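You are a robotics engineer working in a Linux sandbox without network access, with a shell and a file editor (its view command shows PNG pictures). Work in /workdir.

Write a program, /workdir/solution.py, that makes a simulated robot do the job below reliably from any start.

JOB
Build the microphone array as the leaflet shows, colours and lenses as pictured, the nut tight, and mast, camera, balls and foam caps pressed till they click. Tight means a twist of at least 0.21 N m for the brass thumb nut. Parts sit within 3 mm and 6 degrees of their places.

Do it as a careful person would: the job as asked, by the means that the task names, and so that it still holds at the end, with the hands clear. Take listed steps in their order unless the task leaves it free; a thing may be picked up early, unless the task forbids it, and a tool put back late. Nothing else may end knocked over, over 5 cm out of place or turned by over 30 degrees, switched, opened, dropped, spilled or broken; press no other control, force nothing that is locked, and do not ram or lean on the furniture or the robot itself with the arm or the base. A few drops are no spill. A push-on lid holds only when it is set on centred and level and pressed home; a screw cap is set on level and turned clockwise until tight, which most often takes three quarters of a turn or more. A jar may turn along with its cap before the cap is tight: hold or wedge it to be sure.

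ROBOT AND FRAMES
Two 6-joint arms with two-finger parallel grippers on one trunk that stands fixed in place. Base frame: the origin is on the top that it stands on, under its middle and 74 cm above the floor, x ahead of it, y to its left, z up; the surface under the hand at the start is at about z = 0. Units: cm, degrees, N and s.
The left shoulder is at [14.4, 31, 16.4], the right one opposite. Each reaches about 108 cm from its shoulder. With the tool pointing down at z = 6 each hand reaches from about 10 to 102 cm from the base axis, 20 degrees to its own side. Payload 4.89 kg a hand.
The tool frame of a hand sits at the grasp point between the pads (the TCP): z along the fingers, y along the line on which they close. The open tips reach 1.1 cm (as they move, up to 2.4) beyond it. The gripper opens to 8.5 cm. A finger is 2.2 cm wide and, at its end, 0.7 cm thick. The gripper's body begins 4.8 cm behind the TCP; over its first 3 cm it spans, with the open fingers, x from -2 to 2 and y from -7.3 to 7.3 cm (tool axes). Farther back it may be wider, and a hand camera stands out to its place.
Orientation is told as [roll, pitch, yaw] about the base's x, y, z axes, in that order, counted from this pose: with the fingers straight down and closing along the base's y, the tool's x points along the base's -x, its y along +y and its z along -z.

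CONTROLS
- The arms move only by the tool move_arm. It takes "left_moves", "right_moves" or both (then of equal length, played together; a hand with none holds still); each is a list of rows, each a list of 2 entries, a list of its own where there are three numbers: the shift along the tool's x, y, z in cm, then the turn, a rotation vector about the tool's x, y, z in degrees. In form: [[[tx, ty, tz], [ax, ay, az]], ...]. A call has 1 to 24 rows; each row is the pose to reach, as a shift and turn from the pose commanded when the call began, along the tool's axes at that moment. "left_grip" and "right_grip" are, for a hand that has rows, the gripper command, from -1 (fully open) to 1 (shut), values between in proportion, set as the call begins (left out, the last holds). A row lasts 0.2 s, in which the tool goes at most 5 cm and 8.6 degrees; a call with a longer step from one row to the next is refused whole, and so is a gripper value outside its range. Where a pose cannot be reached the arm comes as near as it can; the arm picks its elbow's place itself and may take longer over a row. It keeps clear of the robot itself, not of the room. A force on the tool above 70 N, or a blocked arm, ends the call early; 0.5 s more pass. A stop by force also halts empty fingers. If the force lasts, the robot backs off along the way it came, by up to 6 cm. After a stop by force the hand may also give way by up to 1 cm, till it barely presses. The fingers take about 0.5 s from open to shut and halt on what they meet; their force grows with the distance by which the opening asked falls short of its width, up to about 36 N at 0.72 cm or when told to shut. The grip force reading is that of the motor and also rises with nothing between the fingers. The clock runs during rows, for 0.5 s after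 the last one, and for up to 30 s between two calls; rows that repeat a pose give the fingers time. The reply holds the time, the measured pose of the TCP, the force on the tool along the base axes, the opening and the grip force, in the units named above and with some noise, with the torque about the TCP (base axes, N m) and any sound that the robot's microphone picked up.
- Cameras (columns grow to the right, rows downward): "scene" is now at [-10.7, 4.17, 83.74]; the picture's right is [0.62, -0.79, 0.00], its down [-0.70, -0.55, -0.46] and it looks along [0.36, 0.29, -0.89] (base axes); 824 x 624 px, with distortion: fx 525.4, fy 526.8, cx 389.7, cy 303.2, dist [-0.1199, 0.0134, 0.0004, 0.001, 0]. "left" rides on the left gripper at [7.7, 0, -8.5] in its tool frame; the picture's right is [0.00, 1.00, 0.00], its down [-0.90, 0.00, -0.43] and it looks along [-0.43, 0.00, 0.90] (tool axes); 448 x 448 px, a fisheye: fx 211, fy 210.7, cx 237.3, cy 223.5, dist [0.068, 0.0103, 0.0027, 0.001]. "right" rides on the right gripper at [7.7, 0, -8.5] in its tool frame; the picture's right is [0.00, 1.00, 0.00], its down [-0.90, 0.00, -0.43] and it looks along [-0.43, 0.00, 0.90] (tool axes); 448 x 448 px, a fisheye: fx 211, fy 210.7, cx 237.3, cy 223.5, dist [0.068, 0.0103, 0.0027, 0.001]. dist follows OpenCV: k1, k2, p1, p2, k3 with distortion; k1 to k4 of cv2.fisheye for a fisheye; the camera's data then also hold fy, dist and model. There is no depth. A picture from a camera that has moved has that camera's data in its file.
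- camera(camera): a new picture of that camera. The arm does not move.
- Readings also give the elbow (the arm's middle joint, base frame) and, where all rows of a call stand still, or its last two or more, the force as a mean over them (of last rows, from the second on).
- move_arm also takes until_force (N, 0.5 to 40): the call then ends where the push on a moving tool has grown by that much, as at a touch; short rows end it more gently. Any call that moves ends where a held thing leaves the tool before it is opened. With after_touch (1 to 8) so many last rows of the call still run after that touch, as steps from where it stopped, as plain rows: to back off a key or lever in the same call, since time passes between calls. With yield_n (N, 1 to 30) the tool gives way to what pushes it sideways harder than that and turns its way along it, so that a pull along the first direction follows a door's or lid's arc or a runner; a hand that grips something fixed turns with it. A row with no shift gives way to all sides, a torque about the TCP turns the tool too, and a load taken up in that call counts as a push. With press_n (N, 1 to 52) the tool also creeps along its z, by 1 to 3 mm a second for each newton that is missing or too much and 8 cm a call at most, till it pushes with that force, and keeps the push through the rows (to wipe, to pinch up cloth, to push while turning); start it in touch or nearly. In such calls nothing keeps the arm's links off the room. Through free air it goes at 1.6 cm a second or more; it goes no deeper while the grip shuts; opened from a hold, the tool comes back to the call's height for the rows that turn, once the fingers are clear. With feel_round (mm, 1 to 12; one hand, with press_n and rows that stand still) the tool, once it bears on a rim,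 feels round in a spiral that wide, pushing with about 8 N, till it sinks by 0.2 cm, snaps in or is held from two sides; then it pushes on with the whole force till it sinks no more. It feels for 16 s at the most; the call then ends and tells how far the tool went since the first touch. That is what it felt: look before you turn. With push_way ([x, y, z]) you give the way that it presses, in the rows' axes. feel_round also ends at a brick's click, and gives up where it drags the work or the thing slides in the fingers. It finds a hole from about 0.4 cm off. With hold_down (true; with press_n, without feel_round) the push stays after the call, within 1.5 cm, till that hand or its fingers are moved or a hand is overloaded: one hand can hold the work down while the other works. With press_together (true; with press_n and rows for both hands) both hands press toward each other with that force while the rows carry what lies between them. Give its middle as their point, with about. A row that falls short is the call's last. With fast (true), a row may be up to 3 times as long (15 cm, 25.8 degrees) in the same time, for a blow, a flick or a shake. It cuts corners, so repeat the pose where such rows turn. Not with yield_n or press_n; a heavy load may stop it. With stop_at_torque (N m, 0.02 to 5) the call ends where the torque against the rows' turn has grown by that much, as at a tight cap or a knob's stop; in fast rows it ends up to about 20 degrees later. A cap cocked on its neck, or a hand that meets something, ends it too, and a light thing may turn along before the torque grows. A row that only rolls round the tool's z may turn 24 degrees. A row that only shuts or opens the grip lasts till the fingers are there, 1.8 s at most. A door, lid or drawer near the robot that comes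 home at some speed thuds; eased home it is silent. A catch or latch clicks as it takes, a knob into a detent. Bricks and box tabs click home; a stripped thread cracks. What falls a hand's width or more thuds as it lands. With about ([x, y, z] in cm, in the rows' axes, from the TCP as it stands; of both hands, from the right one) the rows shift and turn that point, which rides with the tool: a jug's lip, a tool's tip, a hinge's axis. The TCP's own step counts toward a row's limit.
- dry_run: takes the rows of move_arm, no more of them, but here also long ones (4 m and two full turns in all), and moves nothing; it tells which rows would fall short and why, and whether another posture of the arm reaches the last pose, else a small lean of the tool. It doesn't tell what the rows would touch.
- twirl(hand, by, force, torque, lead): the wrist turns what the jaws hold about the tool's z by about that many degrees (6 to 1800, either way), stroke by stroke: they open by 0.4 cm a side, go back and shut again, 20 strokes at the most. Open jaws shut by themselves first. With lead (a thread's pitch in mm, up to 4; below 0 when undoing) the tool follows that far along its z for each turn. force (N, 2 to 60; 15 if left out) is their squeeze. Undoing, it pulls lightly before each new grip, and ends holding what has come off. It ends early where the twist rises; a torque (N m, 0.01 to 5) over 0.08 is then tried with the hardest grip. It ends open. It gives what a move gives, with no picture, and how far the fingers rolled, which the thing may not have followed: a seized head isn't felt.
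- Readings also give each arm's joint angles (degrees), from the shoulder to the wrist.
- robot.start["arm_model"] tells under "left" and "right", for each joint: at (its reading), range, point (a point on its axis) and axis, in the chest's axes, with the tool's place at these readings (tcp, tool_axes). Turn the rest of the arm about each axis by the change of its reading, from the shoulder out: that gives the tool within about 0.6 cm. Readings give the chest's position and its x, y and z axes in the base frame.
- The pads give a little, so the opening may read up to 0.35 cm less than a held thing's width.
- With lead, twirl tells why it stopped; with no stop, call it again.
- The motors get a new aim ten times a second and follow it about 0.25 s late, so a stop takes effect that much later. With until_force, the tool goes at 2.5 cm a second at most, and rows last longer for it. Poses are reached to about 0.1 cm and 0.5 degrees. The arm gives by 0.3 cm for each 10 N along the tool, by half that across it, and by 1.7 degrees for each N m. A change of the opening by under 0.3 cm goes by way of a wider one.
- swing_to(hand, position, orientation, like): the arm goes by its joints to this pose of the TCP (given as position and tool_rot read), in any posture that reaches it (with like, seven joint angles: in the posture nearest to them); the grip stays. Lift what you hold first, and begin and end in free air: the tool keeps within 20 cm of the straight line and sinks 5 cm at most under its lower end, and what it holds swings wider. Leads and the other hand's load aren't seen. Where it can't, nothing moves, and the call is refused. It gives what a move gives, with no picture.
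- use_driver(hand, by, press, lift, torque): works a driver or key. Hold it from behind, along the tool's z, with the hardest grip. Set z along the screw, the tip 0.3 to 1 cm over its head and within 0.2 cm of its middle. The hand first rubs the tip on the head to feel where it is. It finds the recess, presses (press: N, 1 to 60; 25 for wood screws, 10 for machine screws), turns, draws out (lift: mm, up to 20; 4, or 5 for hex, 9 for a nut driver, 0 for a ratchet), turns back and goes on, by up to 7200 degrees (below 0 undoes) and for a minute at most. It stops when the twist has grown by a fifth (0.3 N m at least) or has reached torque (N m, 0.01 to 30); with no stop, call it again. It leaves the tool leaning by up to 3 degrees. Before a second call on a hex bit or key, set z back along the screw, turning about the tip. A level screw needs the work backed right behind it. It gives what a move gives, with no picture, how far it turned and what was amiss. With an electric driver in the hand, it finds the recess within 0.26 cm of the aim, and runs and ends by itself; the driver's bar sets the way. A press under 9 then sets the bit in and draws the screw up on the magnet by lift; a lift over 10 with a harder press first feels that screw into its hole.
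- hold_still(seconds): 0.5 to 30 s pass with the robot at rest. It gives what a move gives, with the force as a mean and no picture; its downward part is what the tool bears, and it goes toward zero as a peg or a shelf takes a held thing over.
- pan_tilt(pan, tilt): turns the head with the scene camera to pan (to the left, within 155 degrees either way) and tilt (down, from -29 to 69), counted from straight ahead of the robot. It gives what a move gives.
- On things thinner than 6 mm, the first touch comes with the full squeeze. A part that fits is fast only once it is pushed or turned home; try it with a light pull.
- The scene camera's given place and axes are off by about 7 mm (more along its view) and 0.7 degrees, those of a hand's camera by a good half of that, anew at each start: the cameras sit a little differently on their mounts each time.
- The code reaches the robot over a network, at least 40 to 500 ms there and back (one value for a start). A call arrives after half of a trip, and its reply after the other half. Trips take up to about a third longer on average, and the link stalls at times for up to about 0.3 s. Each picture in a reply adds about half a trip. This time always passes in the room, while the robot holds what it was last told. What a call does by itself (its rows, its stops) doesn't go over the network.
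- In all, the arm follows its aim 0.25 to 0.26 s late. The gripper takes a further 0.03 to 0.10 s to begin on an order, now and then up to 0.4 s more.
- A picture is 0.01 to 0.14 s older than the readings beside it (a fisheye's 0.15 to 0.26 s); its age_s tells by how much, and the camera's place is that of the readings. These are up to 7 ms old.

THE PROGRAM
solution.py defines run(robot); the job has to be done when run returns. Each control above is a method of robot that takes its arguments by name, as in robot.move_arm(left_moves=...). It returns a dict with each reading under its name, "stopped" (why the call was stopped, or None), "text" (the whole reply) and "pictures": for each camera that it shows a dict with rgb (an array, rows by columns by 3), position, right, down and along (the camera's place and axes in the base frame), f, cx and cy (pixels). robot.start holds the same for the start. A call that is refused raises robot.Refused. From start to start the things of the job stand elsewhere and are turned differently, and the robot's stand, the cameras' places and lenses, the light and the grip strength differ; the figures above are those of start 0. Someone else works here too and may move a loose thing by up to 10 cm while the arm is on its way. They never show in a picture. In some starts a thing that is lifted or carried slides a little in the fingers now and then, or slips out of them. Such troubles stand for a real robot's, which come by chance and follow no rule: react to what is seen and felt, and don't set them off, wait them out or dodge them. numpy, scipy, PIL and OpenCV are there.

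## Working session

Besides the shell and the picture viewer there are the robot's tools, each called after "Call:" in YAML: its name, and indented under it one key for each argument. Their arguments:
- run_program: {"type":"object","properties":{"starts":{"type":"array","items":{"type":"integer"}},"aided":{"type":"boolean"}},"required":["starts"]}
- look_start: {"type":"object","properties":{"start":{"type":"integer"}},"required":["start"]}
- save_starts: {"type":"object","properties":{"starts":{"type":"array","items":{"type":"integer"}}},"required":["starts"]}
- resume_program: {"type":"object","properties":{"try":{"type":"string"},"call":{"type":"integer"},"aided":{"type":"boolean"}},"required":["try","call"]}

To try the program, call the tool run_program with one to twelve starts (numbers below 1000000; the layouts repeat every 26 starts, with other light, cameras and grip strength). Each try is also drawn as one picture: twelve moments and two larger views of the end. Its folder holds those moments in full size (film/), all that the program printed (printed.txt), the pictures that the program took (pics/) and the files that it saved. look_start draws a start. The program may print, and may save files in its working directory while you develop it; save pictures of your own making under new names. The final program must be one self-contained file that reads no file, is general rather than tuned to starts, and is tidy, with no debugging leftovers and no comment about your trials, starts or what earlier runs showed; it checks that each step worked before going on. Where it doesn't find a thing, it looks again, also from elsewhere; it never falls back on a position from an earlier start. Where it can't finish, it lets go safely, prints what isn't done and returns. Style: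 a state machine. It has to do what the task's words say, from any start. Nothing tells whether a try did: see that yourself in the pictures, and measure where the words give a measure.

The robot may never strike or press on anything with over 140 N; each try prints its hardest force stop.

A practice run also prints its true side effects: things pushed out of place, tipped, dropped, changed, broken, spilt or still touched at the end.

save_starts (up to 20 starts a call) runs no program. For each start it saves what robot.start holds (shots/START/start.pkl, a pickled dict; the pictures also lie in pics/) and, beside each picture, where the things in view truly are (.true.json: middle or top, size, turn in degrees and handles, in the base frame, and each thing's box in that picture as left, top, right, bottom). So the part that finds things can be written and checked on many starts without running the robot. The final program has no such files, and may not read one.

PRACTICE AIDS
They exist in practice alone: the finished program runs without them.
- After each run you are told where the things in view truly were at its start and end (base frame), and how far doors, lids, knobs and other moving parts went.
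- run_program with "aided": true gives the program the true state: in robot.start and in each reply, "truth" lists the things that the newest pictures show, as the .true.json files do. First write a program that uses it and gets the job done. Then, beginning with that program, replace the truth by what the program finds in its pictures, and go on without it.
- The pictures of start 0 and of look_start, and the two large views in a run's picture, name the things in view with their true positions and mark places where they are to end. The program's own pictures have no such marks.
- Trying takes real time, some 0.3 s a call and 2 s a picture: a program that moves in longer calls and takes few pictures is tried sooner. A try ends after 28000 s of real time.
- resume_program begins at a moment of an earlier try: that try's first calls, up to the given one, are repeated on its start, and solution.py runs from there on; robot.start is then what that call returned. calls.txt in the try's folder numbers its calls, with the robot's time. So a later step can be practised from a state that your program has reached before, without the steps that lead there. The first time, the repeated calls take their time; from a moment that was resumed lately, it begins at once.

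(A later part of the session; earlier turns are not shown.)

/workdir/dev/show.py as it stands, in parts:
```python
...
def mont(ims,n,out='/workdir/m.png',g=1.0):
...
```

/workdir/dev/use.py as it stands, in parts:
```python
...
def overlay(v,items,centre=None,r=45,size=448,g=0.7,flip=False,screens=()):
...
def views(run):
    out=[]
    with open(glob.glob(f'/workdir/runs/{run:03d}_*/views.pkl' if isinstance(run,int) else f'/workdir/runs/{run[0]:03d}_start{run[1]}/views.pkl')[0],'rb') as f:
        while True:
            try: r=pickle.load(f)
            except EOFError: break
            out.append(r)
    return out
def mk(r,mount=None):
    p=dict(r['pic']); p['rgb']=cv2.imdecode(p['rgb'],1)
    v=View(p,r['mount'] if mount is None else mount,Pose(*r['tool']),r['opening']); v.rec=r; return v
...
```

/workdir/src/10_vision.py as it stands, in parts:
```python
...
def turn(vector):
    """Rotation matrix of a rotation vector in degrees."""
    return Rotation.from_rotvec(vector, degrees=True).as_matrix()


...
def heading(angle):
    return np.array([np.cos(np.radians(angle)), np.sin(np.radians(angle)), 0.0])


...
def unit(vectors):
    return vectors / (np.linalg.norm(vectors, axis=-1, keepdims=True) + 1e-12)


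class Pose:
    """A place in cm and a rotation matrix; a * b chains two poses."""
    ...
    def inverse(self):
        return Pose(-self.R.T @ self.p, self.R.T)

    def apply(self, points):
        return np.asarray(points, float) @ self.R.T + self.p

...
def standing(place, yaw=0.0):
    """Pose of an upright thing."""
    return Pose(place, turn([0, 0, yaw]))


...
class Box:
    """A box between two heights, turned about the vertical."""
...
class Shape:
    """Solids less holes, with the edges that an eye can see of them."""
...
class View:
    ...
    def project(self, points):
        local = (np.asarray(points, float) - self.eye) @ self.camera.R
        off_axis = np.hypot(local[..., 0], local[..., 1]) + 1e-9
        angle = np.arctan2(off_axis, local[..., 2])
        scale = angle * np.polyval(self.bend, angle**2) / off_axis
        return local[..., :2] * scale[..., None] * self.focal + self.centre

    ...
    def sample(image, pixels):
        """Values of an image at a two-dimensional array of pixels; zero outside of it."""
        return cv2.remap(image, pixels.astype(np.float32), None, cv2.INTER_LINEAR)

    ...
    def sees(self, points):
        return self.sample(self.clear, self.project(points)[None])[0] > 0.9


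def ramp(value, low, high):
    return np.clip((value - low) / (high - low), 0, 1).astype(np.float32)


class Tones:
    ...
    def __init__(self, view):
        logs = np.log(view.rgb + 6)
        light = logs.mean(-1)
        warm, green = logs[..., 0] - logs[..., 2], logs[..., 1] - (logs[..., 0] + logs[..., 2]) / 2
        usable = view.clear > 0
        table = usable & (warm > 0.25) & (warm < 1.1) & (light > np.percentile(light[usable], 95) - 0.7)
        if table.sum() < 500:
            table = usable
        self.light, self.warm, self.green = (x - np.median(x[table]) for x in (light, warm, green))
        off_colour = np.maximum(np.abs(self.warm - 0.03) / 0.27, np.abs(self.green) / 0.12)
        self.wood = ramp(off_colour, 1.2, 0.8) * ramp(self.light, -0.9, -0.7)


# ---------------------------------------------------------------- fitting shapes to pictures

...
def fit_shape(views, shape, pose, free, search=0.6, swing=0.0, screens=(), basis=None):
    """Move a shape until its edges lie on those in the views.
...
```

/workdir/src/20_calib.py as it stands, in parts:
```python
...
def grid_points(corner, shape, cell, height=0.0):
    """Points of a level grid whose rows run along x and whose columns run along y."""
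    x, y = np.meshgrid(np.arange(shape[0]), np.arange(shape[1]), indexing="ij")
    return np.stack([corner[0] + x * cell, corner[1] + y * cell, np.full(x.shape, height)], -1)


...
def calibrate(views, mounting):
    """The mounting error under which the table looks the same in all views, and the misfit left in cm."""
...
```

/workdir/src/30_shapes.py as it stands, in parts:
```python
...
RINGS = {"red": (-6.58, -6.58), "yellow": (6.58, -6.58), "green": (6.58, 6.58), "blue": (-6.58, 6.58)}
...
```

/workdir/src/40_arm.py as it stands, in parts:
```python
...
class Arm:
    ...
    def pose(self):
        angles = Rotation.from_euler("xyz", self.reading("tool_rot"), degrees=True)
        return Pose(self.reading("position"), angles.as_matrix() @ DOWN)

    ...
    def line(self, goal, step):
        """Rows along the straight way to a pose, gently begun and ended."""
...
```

```bash
cd /workdir && cat >> dev/use.py <<'EOF'
def survey(n):
    run=16 if n in (0,1,8,11) else 20 if n<15 else 21
    V=views((run,n)); return V[:22] if run==16 else V
EOF
cat > dev/t4.py <<'EOF'
from dev.use import *
import multiprocessing as mp
def job(n):
    R=survey(n); V=[mk(r) for r in R]; out={}
    for name,idx in (('Lz',range(1,7)),('Ls',range(7,11)),('Rz',range(15,21)),('Rs',range(11,15))):
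        t=time.time(); m,e=calibrate([V[i] for i in idx],np.zeros(6)); out[name]=m
        print(n,name,m,'%.3f %.1fs'%(e,time.time()-t))
    return out
if __name__=='__main__':
    cv2.setNumThreads(1)
    res=mp.Pool(2).map(job,range(26)); pickle.dump(res,open('dev/mounts.pkl','wb'))
    for a,b in (('Lz','Ls'),('Rz','Rs')):
        d=np.array([r[a]-r[b] for r in res]); print(a,b,d.mean(0),d.std(0),np.abs(d).max(0)); print(' spread',np.array([r[b] for r in res]).std(0))
EOF
OMP_NUM_THREADS=1 python3 -m dev.t4 > /tmp/o.txt; sort -n -s -k1,1 /tmp/o.txt | head -28; tail -4 /tmp/o.txt; grep -c inf /tmp/o.txt
```

```text
Lz Ls [ 0.09  0.08 -0.04  0.1  -0.2   0.22] [0.04 0.03 0.04 0.06 0.1  0.2 ] [0.16 0.13 0.12 0.19 0.38 0.73]
 spread [0.22 0.22 0.47 0.25 0.25 0.32]
Rz Rs [-0.04  0.05 -0.1   0.03  0.16 -0.28] [0.06 0.04 0.05 0.06 0.2  0.38] [0.14 0.13 0.19 0.19 0.45 0.88]
 spread [0.33 0.25 0.53 0.23 0.36 0.48]
Lz Ls [ 0.09  0.08 -0.04  0.1  -0.2   0.22] [0.04 0.03 0.04 0.06 0.1  0.2 ] [0.16 0.13 0.12 0.19 0.38 0.73]
 spread [0.22 0.22 0.47 0.25 0.25 0.32]
Rz Rs [-0.04  0.05 -0.1   0.03  0.16 -0.28] [0.06 0.04 0.05 0.06 0.2  0.38] [0.14 0.13 0.19 0.19 0.45 0.88]
 spread [0.33 0.25 0.53 0.23 0.36 0.48]
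0
```

```bash
cd /workdir && cat > dev/t5.py <<'EOF'
from dev.use import *
M=pickle.load(open('dev/mounts.pkl','rb'))
def truths(n):
    out=[]
    for r in survey(n):
        for t in r['truth'] or []:
            if not any(o['name']==t['name'] and np.hypot(*(np.array(o['centre'])-t['centre'])[:2])<0.5 for o in out): out.append(t)
    return out
def load(n):
    return [mk(r,M[n]['Ls' if r['side']=='left' else 'Rs']) for r in survey(n)]
if __name__=='__main__':
    import collections
    for n in (0,7):
        print(collections.Counter(t['name'] for t in truths(n)))
    print([t for t in truths(0) if t['name'].split()[-1] not in ('mount','cap','microphone')])
    ims=[]
    for n in (0,2,3,5,8,11,13,19):
        V=load(n); T=truths(n); seen=set()
        for t in T:
            k=t['name'].split()[-1]
            if k in seen or k not in ('base','cross','mount','cap','ball','mast','nut','camera','microphone'): continue
            seen.add(k)
        for k in ('mount','cap','ball','mast','nut','camera','microphone'):
            ts=[t for t in T if t['name'].endswith(k)]
            if not ts: ims+= [np.zeros((128,128,3),np.uint8)]*2; continue
            c=np.array(ts[0]['centre']); vs=sorted([v for v in V if v.sees(c[None])[0]],key=lambda v:np.linalg.norm(v.eye-c))[:3:2]
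            for v in (vs*2)[:2]: ims.append(overlay(v,[],c,r=24,size=128,g=0.8))
    mont(ims,14)
EOF
python3 -m dev.t5
```

```text
Counter({'rubber mount': 4, 'round foam cap': 4, 'marker ball': 2, 'array base': 1, 'white cross': 1, 'red pencil microphone': 1, 'yellow pencil microphone': 1, 'green pencil microphone': 1, 'blue pencil microphone': 1, 'square mast': 1, 'brass thumb nut': 1, 'stereo camera': 1})
Counter({'rubber mount': 4, 'round foam cap': 4, 'array base': 1, 'white cross': 1, 'red pencil microphone': 1, 'yellow pencil microphone': 1, 'green pencil microphone': 1, 'blue pencil microphone': 1, 'square mast': 1, 'brass thumb nut': 1, 'stereo camera': 1, 'marker ball': 1})
[{'name': 'array base', 'centre': [24.4, 39.7, 3.4], 'size': [15.0, 15.0, 6.7], 'yaw': -71.0, 'tilt': 0, 'foot_top_z': [0.0, 6.7]}, {'name': 'white cross', 'centre': [26.6, 60.1, 0.4], 'size': [16.6, 16.6, 0.8], 'yaw': 0.0, 'tilt': 0, 'foot_top_z': [0.0, 0.8]}, {'name': 'square mast', 'centre': [21.1, 75.5, 5.3], 'size': [2.0, 2.0, 10.6], 'yaw': -101.0, 'tilt': 0, 'foot_top_z': [0.0, 10.6]}, {'name': 'brass thumb nut', 'centre': [16.0, 74.3, 0.8], 'size': [3.0, 3.0, 1.5], 'yaw': -106.0, 'tilt': 0, 'foot_top_z': [0.0, 1.5]}, {'name': 'stereo camera', 'centre': [38.3, 70.4, 1.7], 'size': [4.8, 2.4, 3.4], 'yaw': -81.0, 'tilt': 0, 'foot_top_z': [0.0, 3.4]}, {'name': 'marker ball', 'centre': [9.6, 1.7, 1.3], 'size': [1.9, 1.9, 2.7], 'yaw': -91.0, 'tilt': 0, 'foot_top_z': [0.0, 2.7]}, {'name': 'marker ball', 'centre': [15.7, 1.7, 1.3], 'size': [1.9, 1.9, 2.7], 'yaw': -77.0, 'tilt': 0, 'foot_top_z': [0.0, 2.7]}]
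```

View /workdir/m.png

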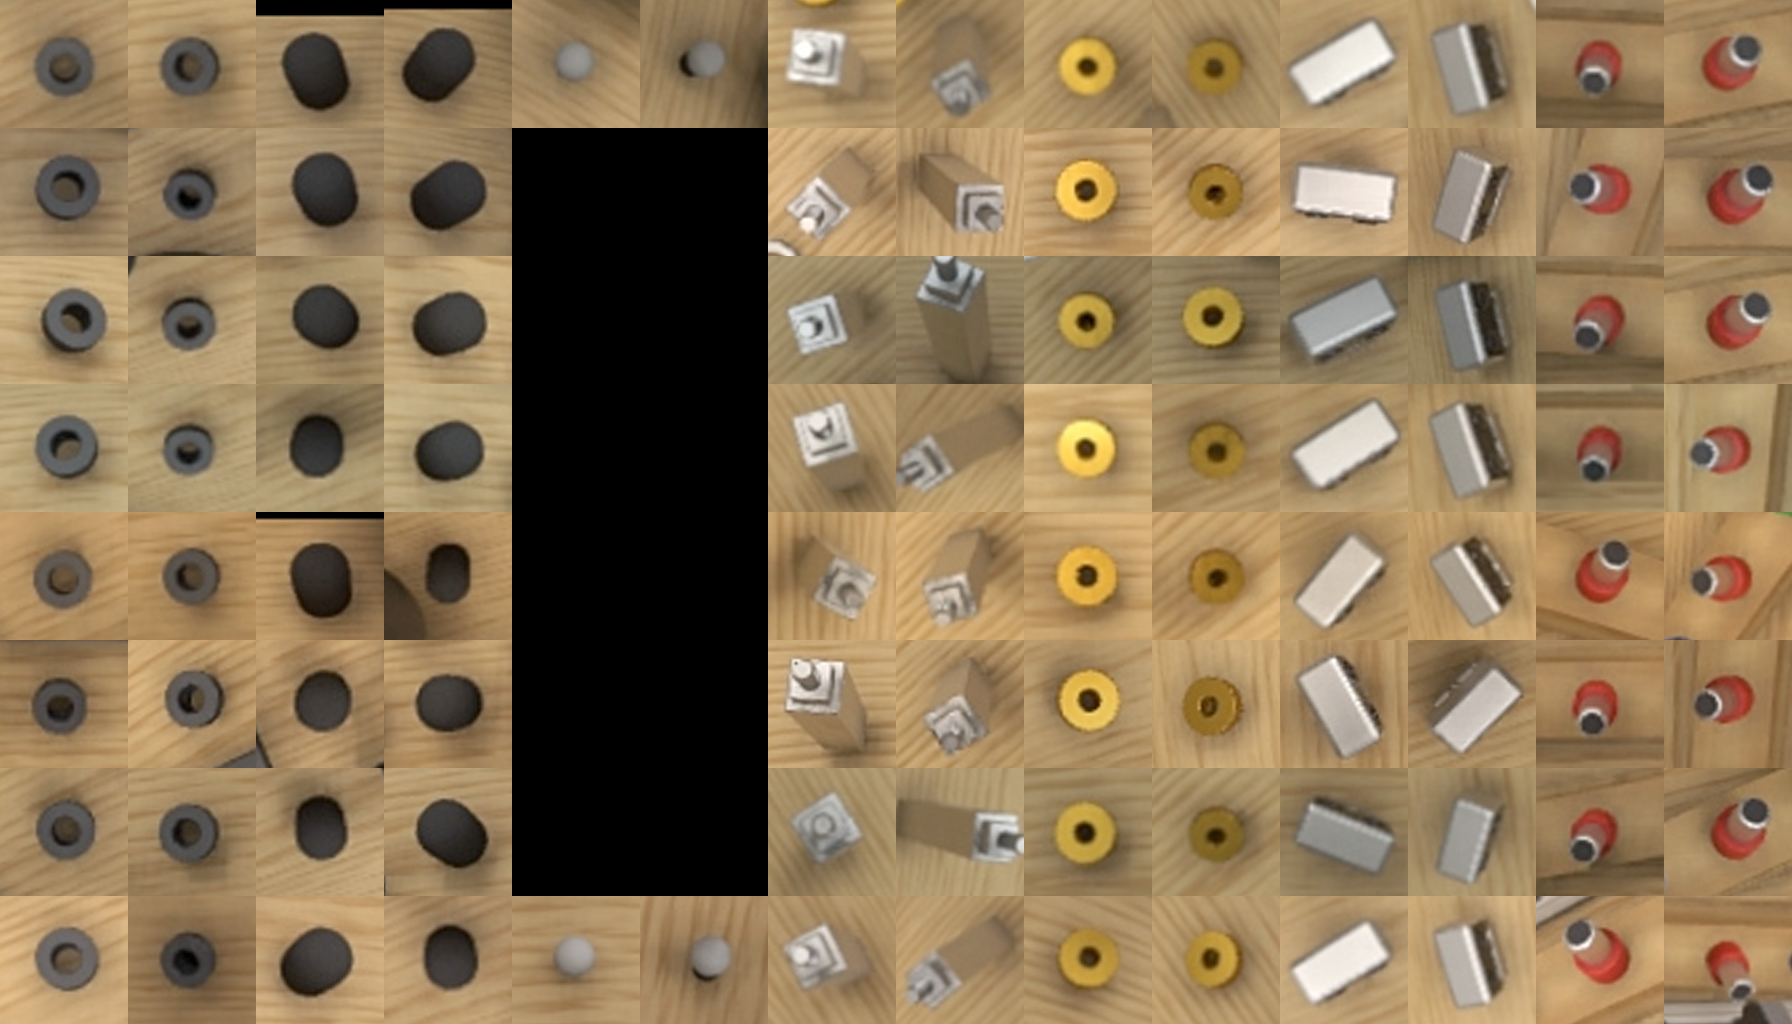

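```bash
cd /workdir && cat > dev/t6.py <<'EOF'
from dev.t5 import *
import collections
S=collections.defaultdict(list)
for n in range(26):
    V=load(n); T=truths(n)
    for t in T:
        k=t['name'].split()[-1]; po=standing([*t['centre'][:2],t['foot_top_z'][0]],t['yaw'])
        ring=lambda r,z:np.array([r*heading(a)+[0,0,z] for a in range(0,360,45)])
        P={'mount':{'mount':ring(1.1,1.8)},'cap':{'cap':ring(0.6,2.5)},'ball':{'ball':ring(0.3,1.75)},'mast':{'mast':ring(0.6,8.8)},'nut':{'nut':ring(1.0,1.5)},'camera':{'camera':ring(0.6,3.4)},
           'microphone':{t['name'].split()[0]:ring(0.9,3.6)},'base':{'base':ring(4.2,1.2),'table':ring(1,0)+po.inverse().apply([48,-14,0])},'cross':{'white':ring(1.4,0.8),**{'x'+c:np.array([[a[0]*s,a[1]*s,0.8] for s in (0.55,0.6,0.65)]) for c,a in RINGS.items()}}}[k]
        for nm,p in P.items():
            p=po.apply(p)
            for v in V:
                if not v.sees(p).all() or np.linalg.norm((p[0]-v.eye)[:2])>0.8*v.eye[2]: continue
                px=v.project(p)[None]; tn=v.tones
                S[nm].append([np.median(v.sample(x,px)) for x in (tn.light,tn.warm,tn.green)])
for k,s in S.items():
    q=np.percentile(s,[2,10,50,90,98],axis=0); print('%-8s %4d'%(k,len(s)),'L',q[:,0],'W',q[:,1],'G',q[:,2])
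EOF
python3 -m dev.t6
```

```text
base      154 L [-0.94 -0.83 -0.68 -0.55 -0.5 ] W [-0.58 -0.56 -0.55 -0.52 -0.5 ] G [-0.1  -0.1  -0.09 -0.08 -0.08]
table     208 L [-0.14 -0.07  0.02  0.07  0.09] W [-0.05 -0.03 -0.01  0.01  0.02] G [-0.01 -0.01 -0.    0.    0.01]
white     187 L [0.32 0.35 0.41 0.47 0.51] W [-0.52 -0.51 -0.49 -0.48 -0.47] G [-0.08 -0.08 -0.08 -0.07 -0.06]
xred      200 L [-0.64 -0.58 -0.37 -0.21 -0.13] W [0.22 0.36 0.51 0.74 0.81] G [-0.64 -0.62 -0.54 -0.49 -0.43]
xyellow   183 L [-0.36 -0.28 -0.1   0.02  0.08] W [0.49 0.67 0.94 1.23 1.51] G [0.27 0.33 0.47 0.6  0.74]
xgreen    179 L [-0.59 -0.54 -0.4  -0.29 -0.23] W [-0.75 -0.73 -0.67 -0.62 -0.59] G [0.49 0.53 0.64 0.77 0.8 ]
xblue     175 L [-0.45 -0.41 -0.24 -0.13 -0.06] W [-1.76 -1.71 -1.5  -1.35 -1.28] G [-0.24 -0.23 -0.22 -0.19 -0.17]
mount     635 L [-0.81 -0.69 -0.58 -0.49 -0.43] W [-0.58 -0.56 -0.52 -0.43 -0.39] G [-0.11 -0.1  -0.09 -0.08 -0.08]
red       174 L [-0.83 -0.75 -0.59 -0.41 -0.33] W [0.09 0.2  0.46 0.63 0.69] G [-0.41 -0.39 -0.3  -0.18 -0.15]
yellow    155 L [-0.59 -0.51 -0.32 -0.2  -0.14] W [0.22 0.29 0.6  0.76 0.85] G [0.1  0.13 0.27 0.35 0.39]
green     181 L [-0.74 -0.66 -0.53 -0.4  -0.34] W [-0.5  -0.47 -0.35 -0.2  -0.15] G [0.11 0.18 0.37 0.49 0.53]
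blue      157 L [-0.65 -0.58 -0.43 -0.29 -0.24] W [-1.27 -1.15 -0.96 -0.57 -0.5 ] G [-0.25 -0.25 -0.22 -0.18 -0.15]
mast      124 L [-0.21 -0.14  0.    0.23  0.35] W [-0.54 -0.53 -0.5  -0.46 -0.41] G [-0.1  -0.09 -0.09 -0.08 -0.08]
nut       161 L [-0.77 -0.72 -0.26  0.06  0.2 ] W [0.31 0.51 0.71 0.82 0.88] G [0.19 0.23 0.29 0.31 0.33]
camera    146 L [-0.12 -0.07  0.18  0.44  0.51] W [-0.55 -0.53 -0.51 -0.48 -0.47] G [-0.1  -0.09 -0.09 -0.08 -0.07]
cap       537 L [-1.32 -1.21 -1.06 -0.96 -0.91] W [-0.55 -0.54 -0.51 -0.46 -0.41] G [-0.12 -0.11 -0.1  -0.09 -0.08]
ball       41 L [-0.16 -0.06  0.11  0.19  0.23] W [-0.58 -0.57 -0.55 -0.51 -0.48] G [-0.1  -0.09 -0.09 -0.08 -0.08]
```

```bash
cd /workdir && python3 - <<'EOF'
s=open('src/10_vision.py').read()
a=s.index("        self.light, self.warm, self.green = (x - np.median")
b=s.index("# ---------------------------------------------------------------- fitting shapes")
s=s[:a]+'''        light, warm, green = (x - np.median(x[table]) for x in (light, warm, green))
        self.wood = ramp(np.maximum(np.abs(warm - 0.03) / 0.27, np.abs(green) / 0.12), 1.2, 0.8) * ramp(light, -0.9, -0.7)
        self.grey = ramp(np.maximum(np.abs(warm + 0.52) / 0.25, np.abs(green + 0.09) / 0.11), 1.2, 0.8)
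        self.pale = self.grey * ramp(light, -0.45, -0.2)
        self.dark = self.grey * ramp(light, -0.2, -0.4)
        self.black = self.grey * ramp(light, -0.7, -0.9)
        self.red = ramp(green, -0.14, -0.22) * ramp(warm, -0.15, 0.05)
        self.yellow = ramp(green, 0.09, 0.16) * ramp(warm, 0.12, 0.28)
        self.green = ramp(green, 0.08, 0.2) * ramp(warm, 0.0, -0.15)
        self.blue = ramp(warm, -0.68, -0.85)


'''+s[b:]
open('src/10_vision.py','w').write(s)
EOF
cat > dev/t7.py <<'EOF'
from dev.t5 import *
ims=[]
for n in (0,3,8,11,19,23,25,14):
    V=load(n); P=grid_points((-10,-50),(170,300),0.5); acc=0; W=1e-6
    for v in V:
        px=v.project(P); w=v.sample(v.clear,px)*(unit(v.eye-P)[...,2]**8/v.eye[2]**2)*1e3
        acc=acc+w[...,None]*v.sample(v.rgb,px); W=W+w
    im=(acc/W[...,None]).astype(np.uint8)[::-1,::-1]; im=cv2.resize(im,None,fx=2,fy=2)
    for x in range(0,80,10): cv2.line(im,(0,int(340-(x+10)*4)),(600,int(340-(x+10)*4)),(0,0,255),1); cv2.putText(im,str(x),(0,int(338-(x+10)*4)),0,0.4,(255,0,0))
    for y in range(-40,100,20): cv2.line(im,(int(600-(y+50)*4),0),(int(600-(y+50)*4),340),(0,0,255),1); cv2.putText(im,str(y),(int(600-(y+50)*4),10),0,0.4,(255,0,0))
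    ims.append(im)
mont(ims,3)
EOF
python3 -m dev.t7
```

```text
(no output)
```

View /workdir/m.png

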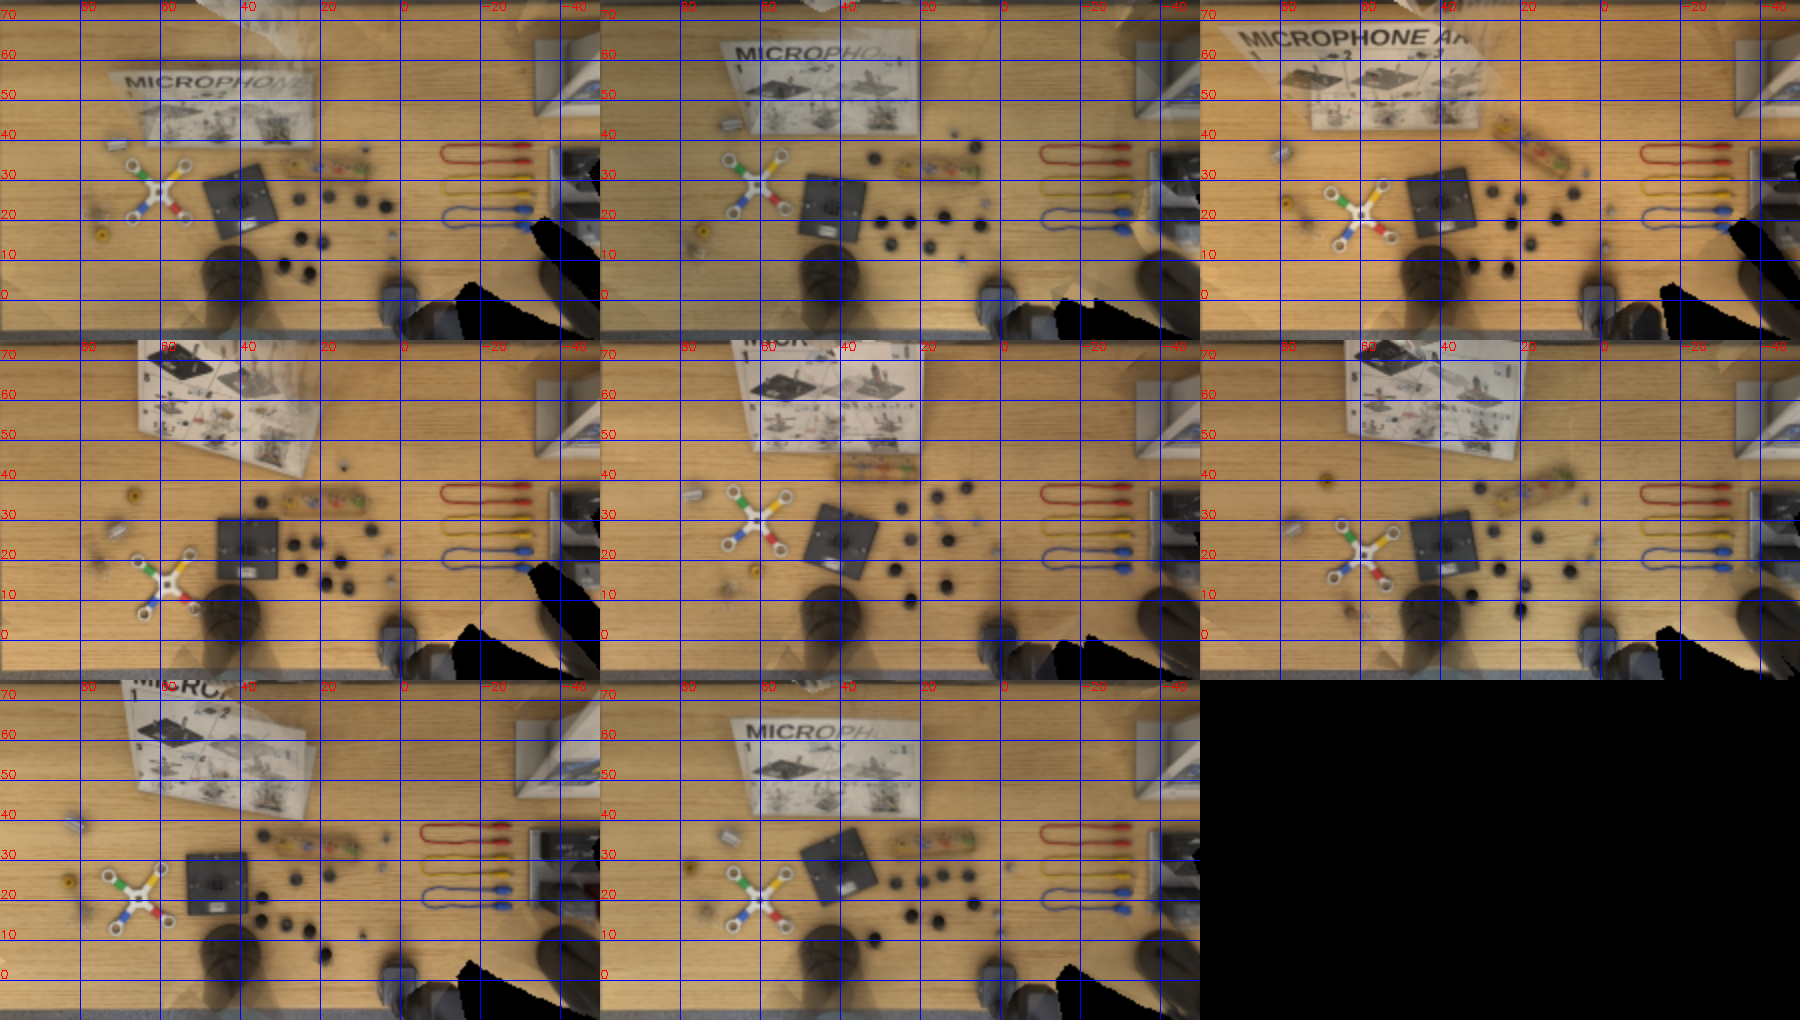

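```bash
cd /workdir && cat > dev/t8.py <<'EOF'
from dev.t5 import *
ims=[]
for n,p,yaw in ((0,(38,43),0),(11,(46.5,45),-16),(19,(47,41),0),(8,(42.6,51.5),0)):
    V=load(n)
    for lean in (20,22,24,27):
      for H in (28,29.7,31):
        sh=Shape([Box(0.1,42,0,H)],spacing=1.0)
        po=standing([*p,0],yaw)*Pose(axes=turn([0,lean,0]))
        vs=[V[i] for i in (0,1,2,17,18,19,20,21)]
        f=fit_shape(vs,sh,po,(0,1,5),1.5,3); f=fit_shape(vs,sh,f.pose,(0,1,4,5),0.5,2,basis=turn([0,0,yaw]))
        print(n,lean,H,f.pose.p,'%.1f %.1f %.2f'%(f.pose.yaw,f.pose.tilt,f.support))
    ims+=[overlay(V[i],[(sh,f.pose)],V[i].eye+V[i].camera.R[:,2],r=224) for i in (0,1,17,20)]
mont(ims,4)
EOF
python3 -m dev.t8
```

```text
0 20 28 [37.56 42.3   0.  ] -0.3 22.0 0.63
0 20 29.7 [37.56 42.3   0.  ] -0.3 22.1 0.64
0 20 31 [37.56 42.29  0.  ] -0.3 22.0 0.64
0 22 28 [37.57 42.35  0.  ] -0.3 24.0 0.63
0 22 29.7 [37.57 42.35  0.  ] -0.3 24.3 0.62
0 22 31 [37.57 42.36  0.  ] -0.3 24.6 0.62
0 24 28 [37.58 42.41  0.  ] -0.3 25.9 0.66
0 24 29.7 [37.58 42.42  0.  ] -0.3 26.2 0.66
0 24 31 [37.58 42.42  0.  ] -0.3 26.3 0.69
0 27 28 [37.56 42.49  0.  ] -0.3 29.1 0.74
0 27 29.7 [37.56 42.49  0.  ] -0.3 29.3 0.71
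0 27 31 [37.58 42.48  0.  ] -0.3 28.0 0.71
11 20 28 [46.21 44.25  0.  ] -17.2 22.1 0.75
11 20 29.7 [46.2  44.24  0.  ] -17.2 22.2 0.75
11 20 31 [46.2  44.25  0.  ] -17.2 23.2 0.75
11 22 28 [46.2  44.26  0.  ] -17.2 24.1 0.74
11 22 29.7 [46.2  44.26  0.  ] -17.1 24.2 0.74
11 22 31 [46.2  44.26  0.  ] -17.1 24.2 0.74
11 24 28 [46.21 44.31  0.  ] -17.3 28.0 0.79
11 24 29.7 [46.21 44.31  0.  ] -17.3 27.9 0.79
11 24 31 [46.22 44.31  0.  ] -17.3 28.1 0.79
11 27 28 [46.22 44.33  0.  ] -17.2 28.2 0.81
11 27 29.7 [46.22 44.32  0.  ] -17.2 28.0 0.80
11 27 31 [46.23 44.35  0.  ] -17.2 28.8 0.81
19 20 28 [46.81 40.36  0.  ] -0.6 22.6 0.76
19 20 29.7 [46.81 40.36  0.  ] -0.6 22.2 0.79
19 20 31 [46.81 40.35  0.  ] -0.6 21.5 0.77
19 22 28 [46.81 40.37  0.  ] -0.6 23.3 0.76
19 22 29.7 [46.81 40.38  0.  ] -0.6 23.4 0.79
19 22 31 [46.81 40.38  0.  ] -0.6 24.3 0.78
19 24 28 [46.81 40.44  0.  ] -0.6 26.0 0.85
19 24 29.7 [46.81 40.46  0.  ] -0.6 26.4 0.83
19 24 31 [46.81 40.46  0.  ] -0.6 26.4 0.84
19 27 28 [46.82 40.56  0.  ] -0.5 28.0 0.83
19 27 29.7 [46.81 40.55  0.  ] -0.6 27.6 0.84
19 27 31 [46.82 40.58  0.  ] -0.5 28.5 0.82
8 20 28 [42.42 50.88  0.  ] 0.6 21.6 0.61
8 20 29.7 [42.43 50.85  0.  ] 0.5 19.5 0.60
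8 20 31 [42.42 50.87  0.  ] 0.6 22.4 0.66
8 22 28 [42.41 50.87  0.  ] 0.5 25.0 0.63
8 22 29.7 [42.41 50.87  0.  ] 0.6 24.4 0.68
8 22 31 [42.42 50.87  0.  ] 0.5 24.2 0.66
8 24 28 [42.4  50.83  0.  ] 0.5 27.0 0.71
8 24 29.7 [42.41 50.86  0.  ] 0.5 25.6 0.68
8 24 31 [42.41 50.85  0.  ] 0.5 26.1 0.69
8 27 28 [42.38 50.79  0.  ] 0.5 28.6 0.69
8 27 29.7 [42.38 50.83  0.  ] 0.4 28.2 0.75
8 27 31 [42.39 50.82  0.  ] 0.5 27.6 0.75
```

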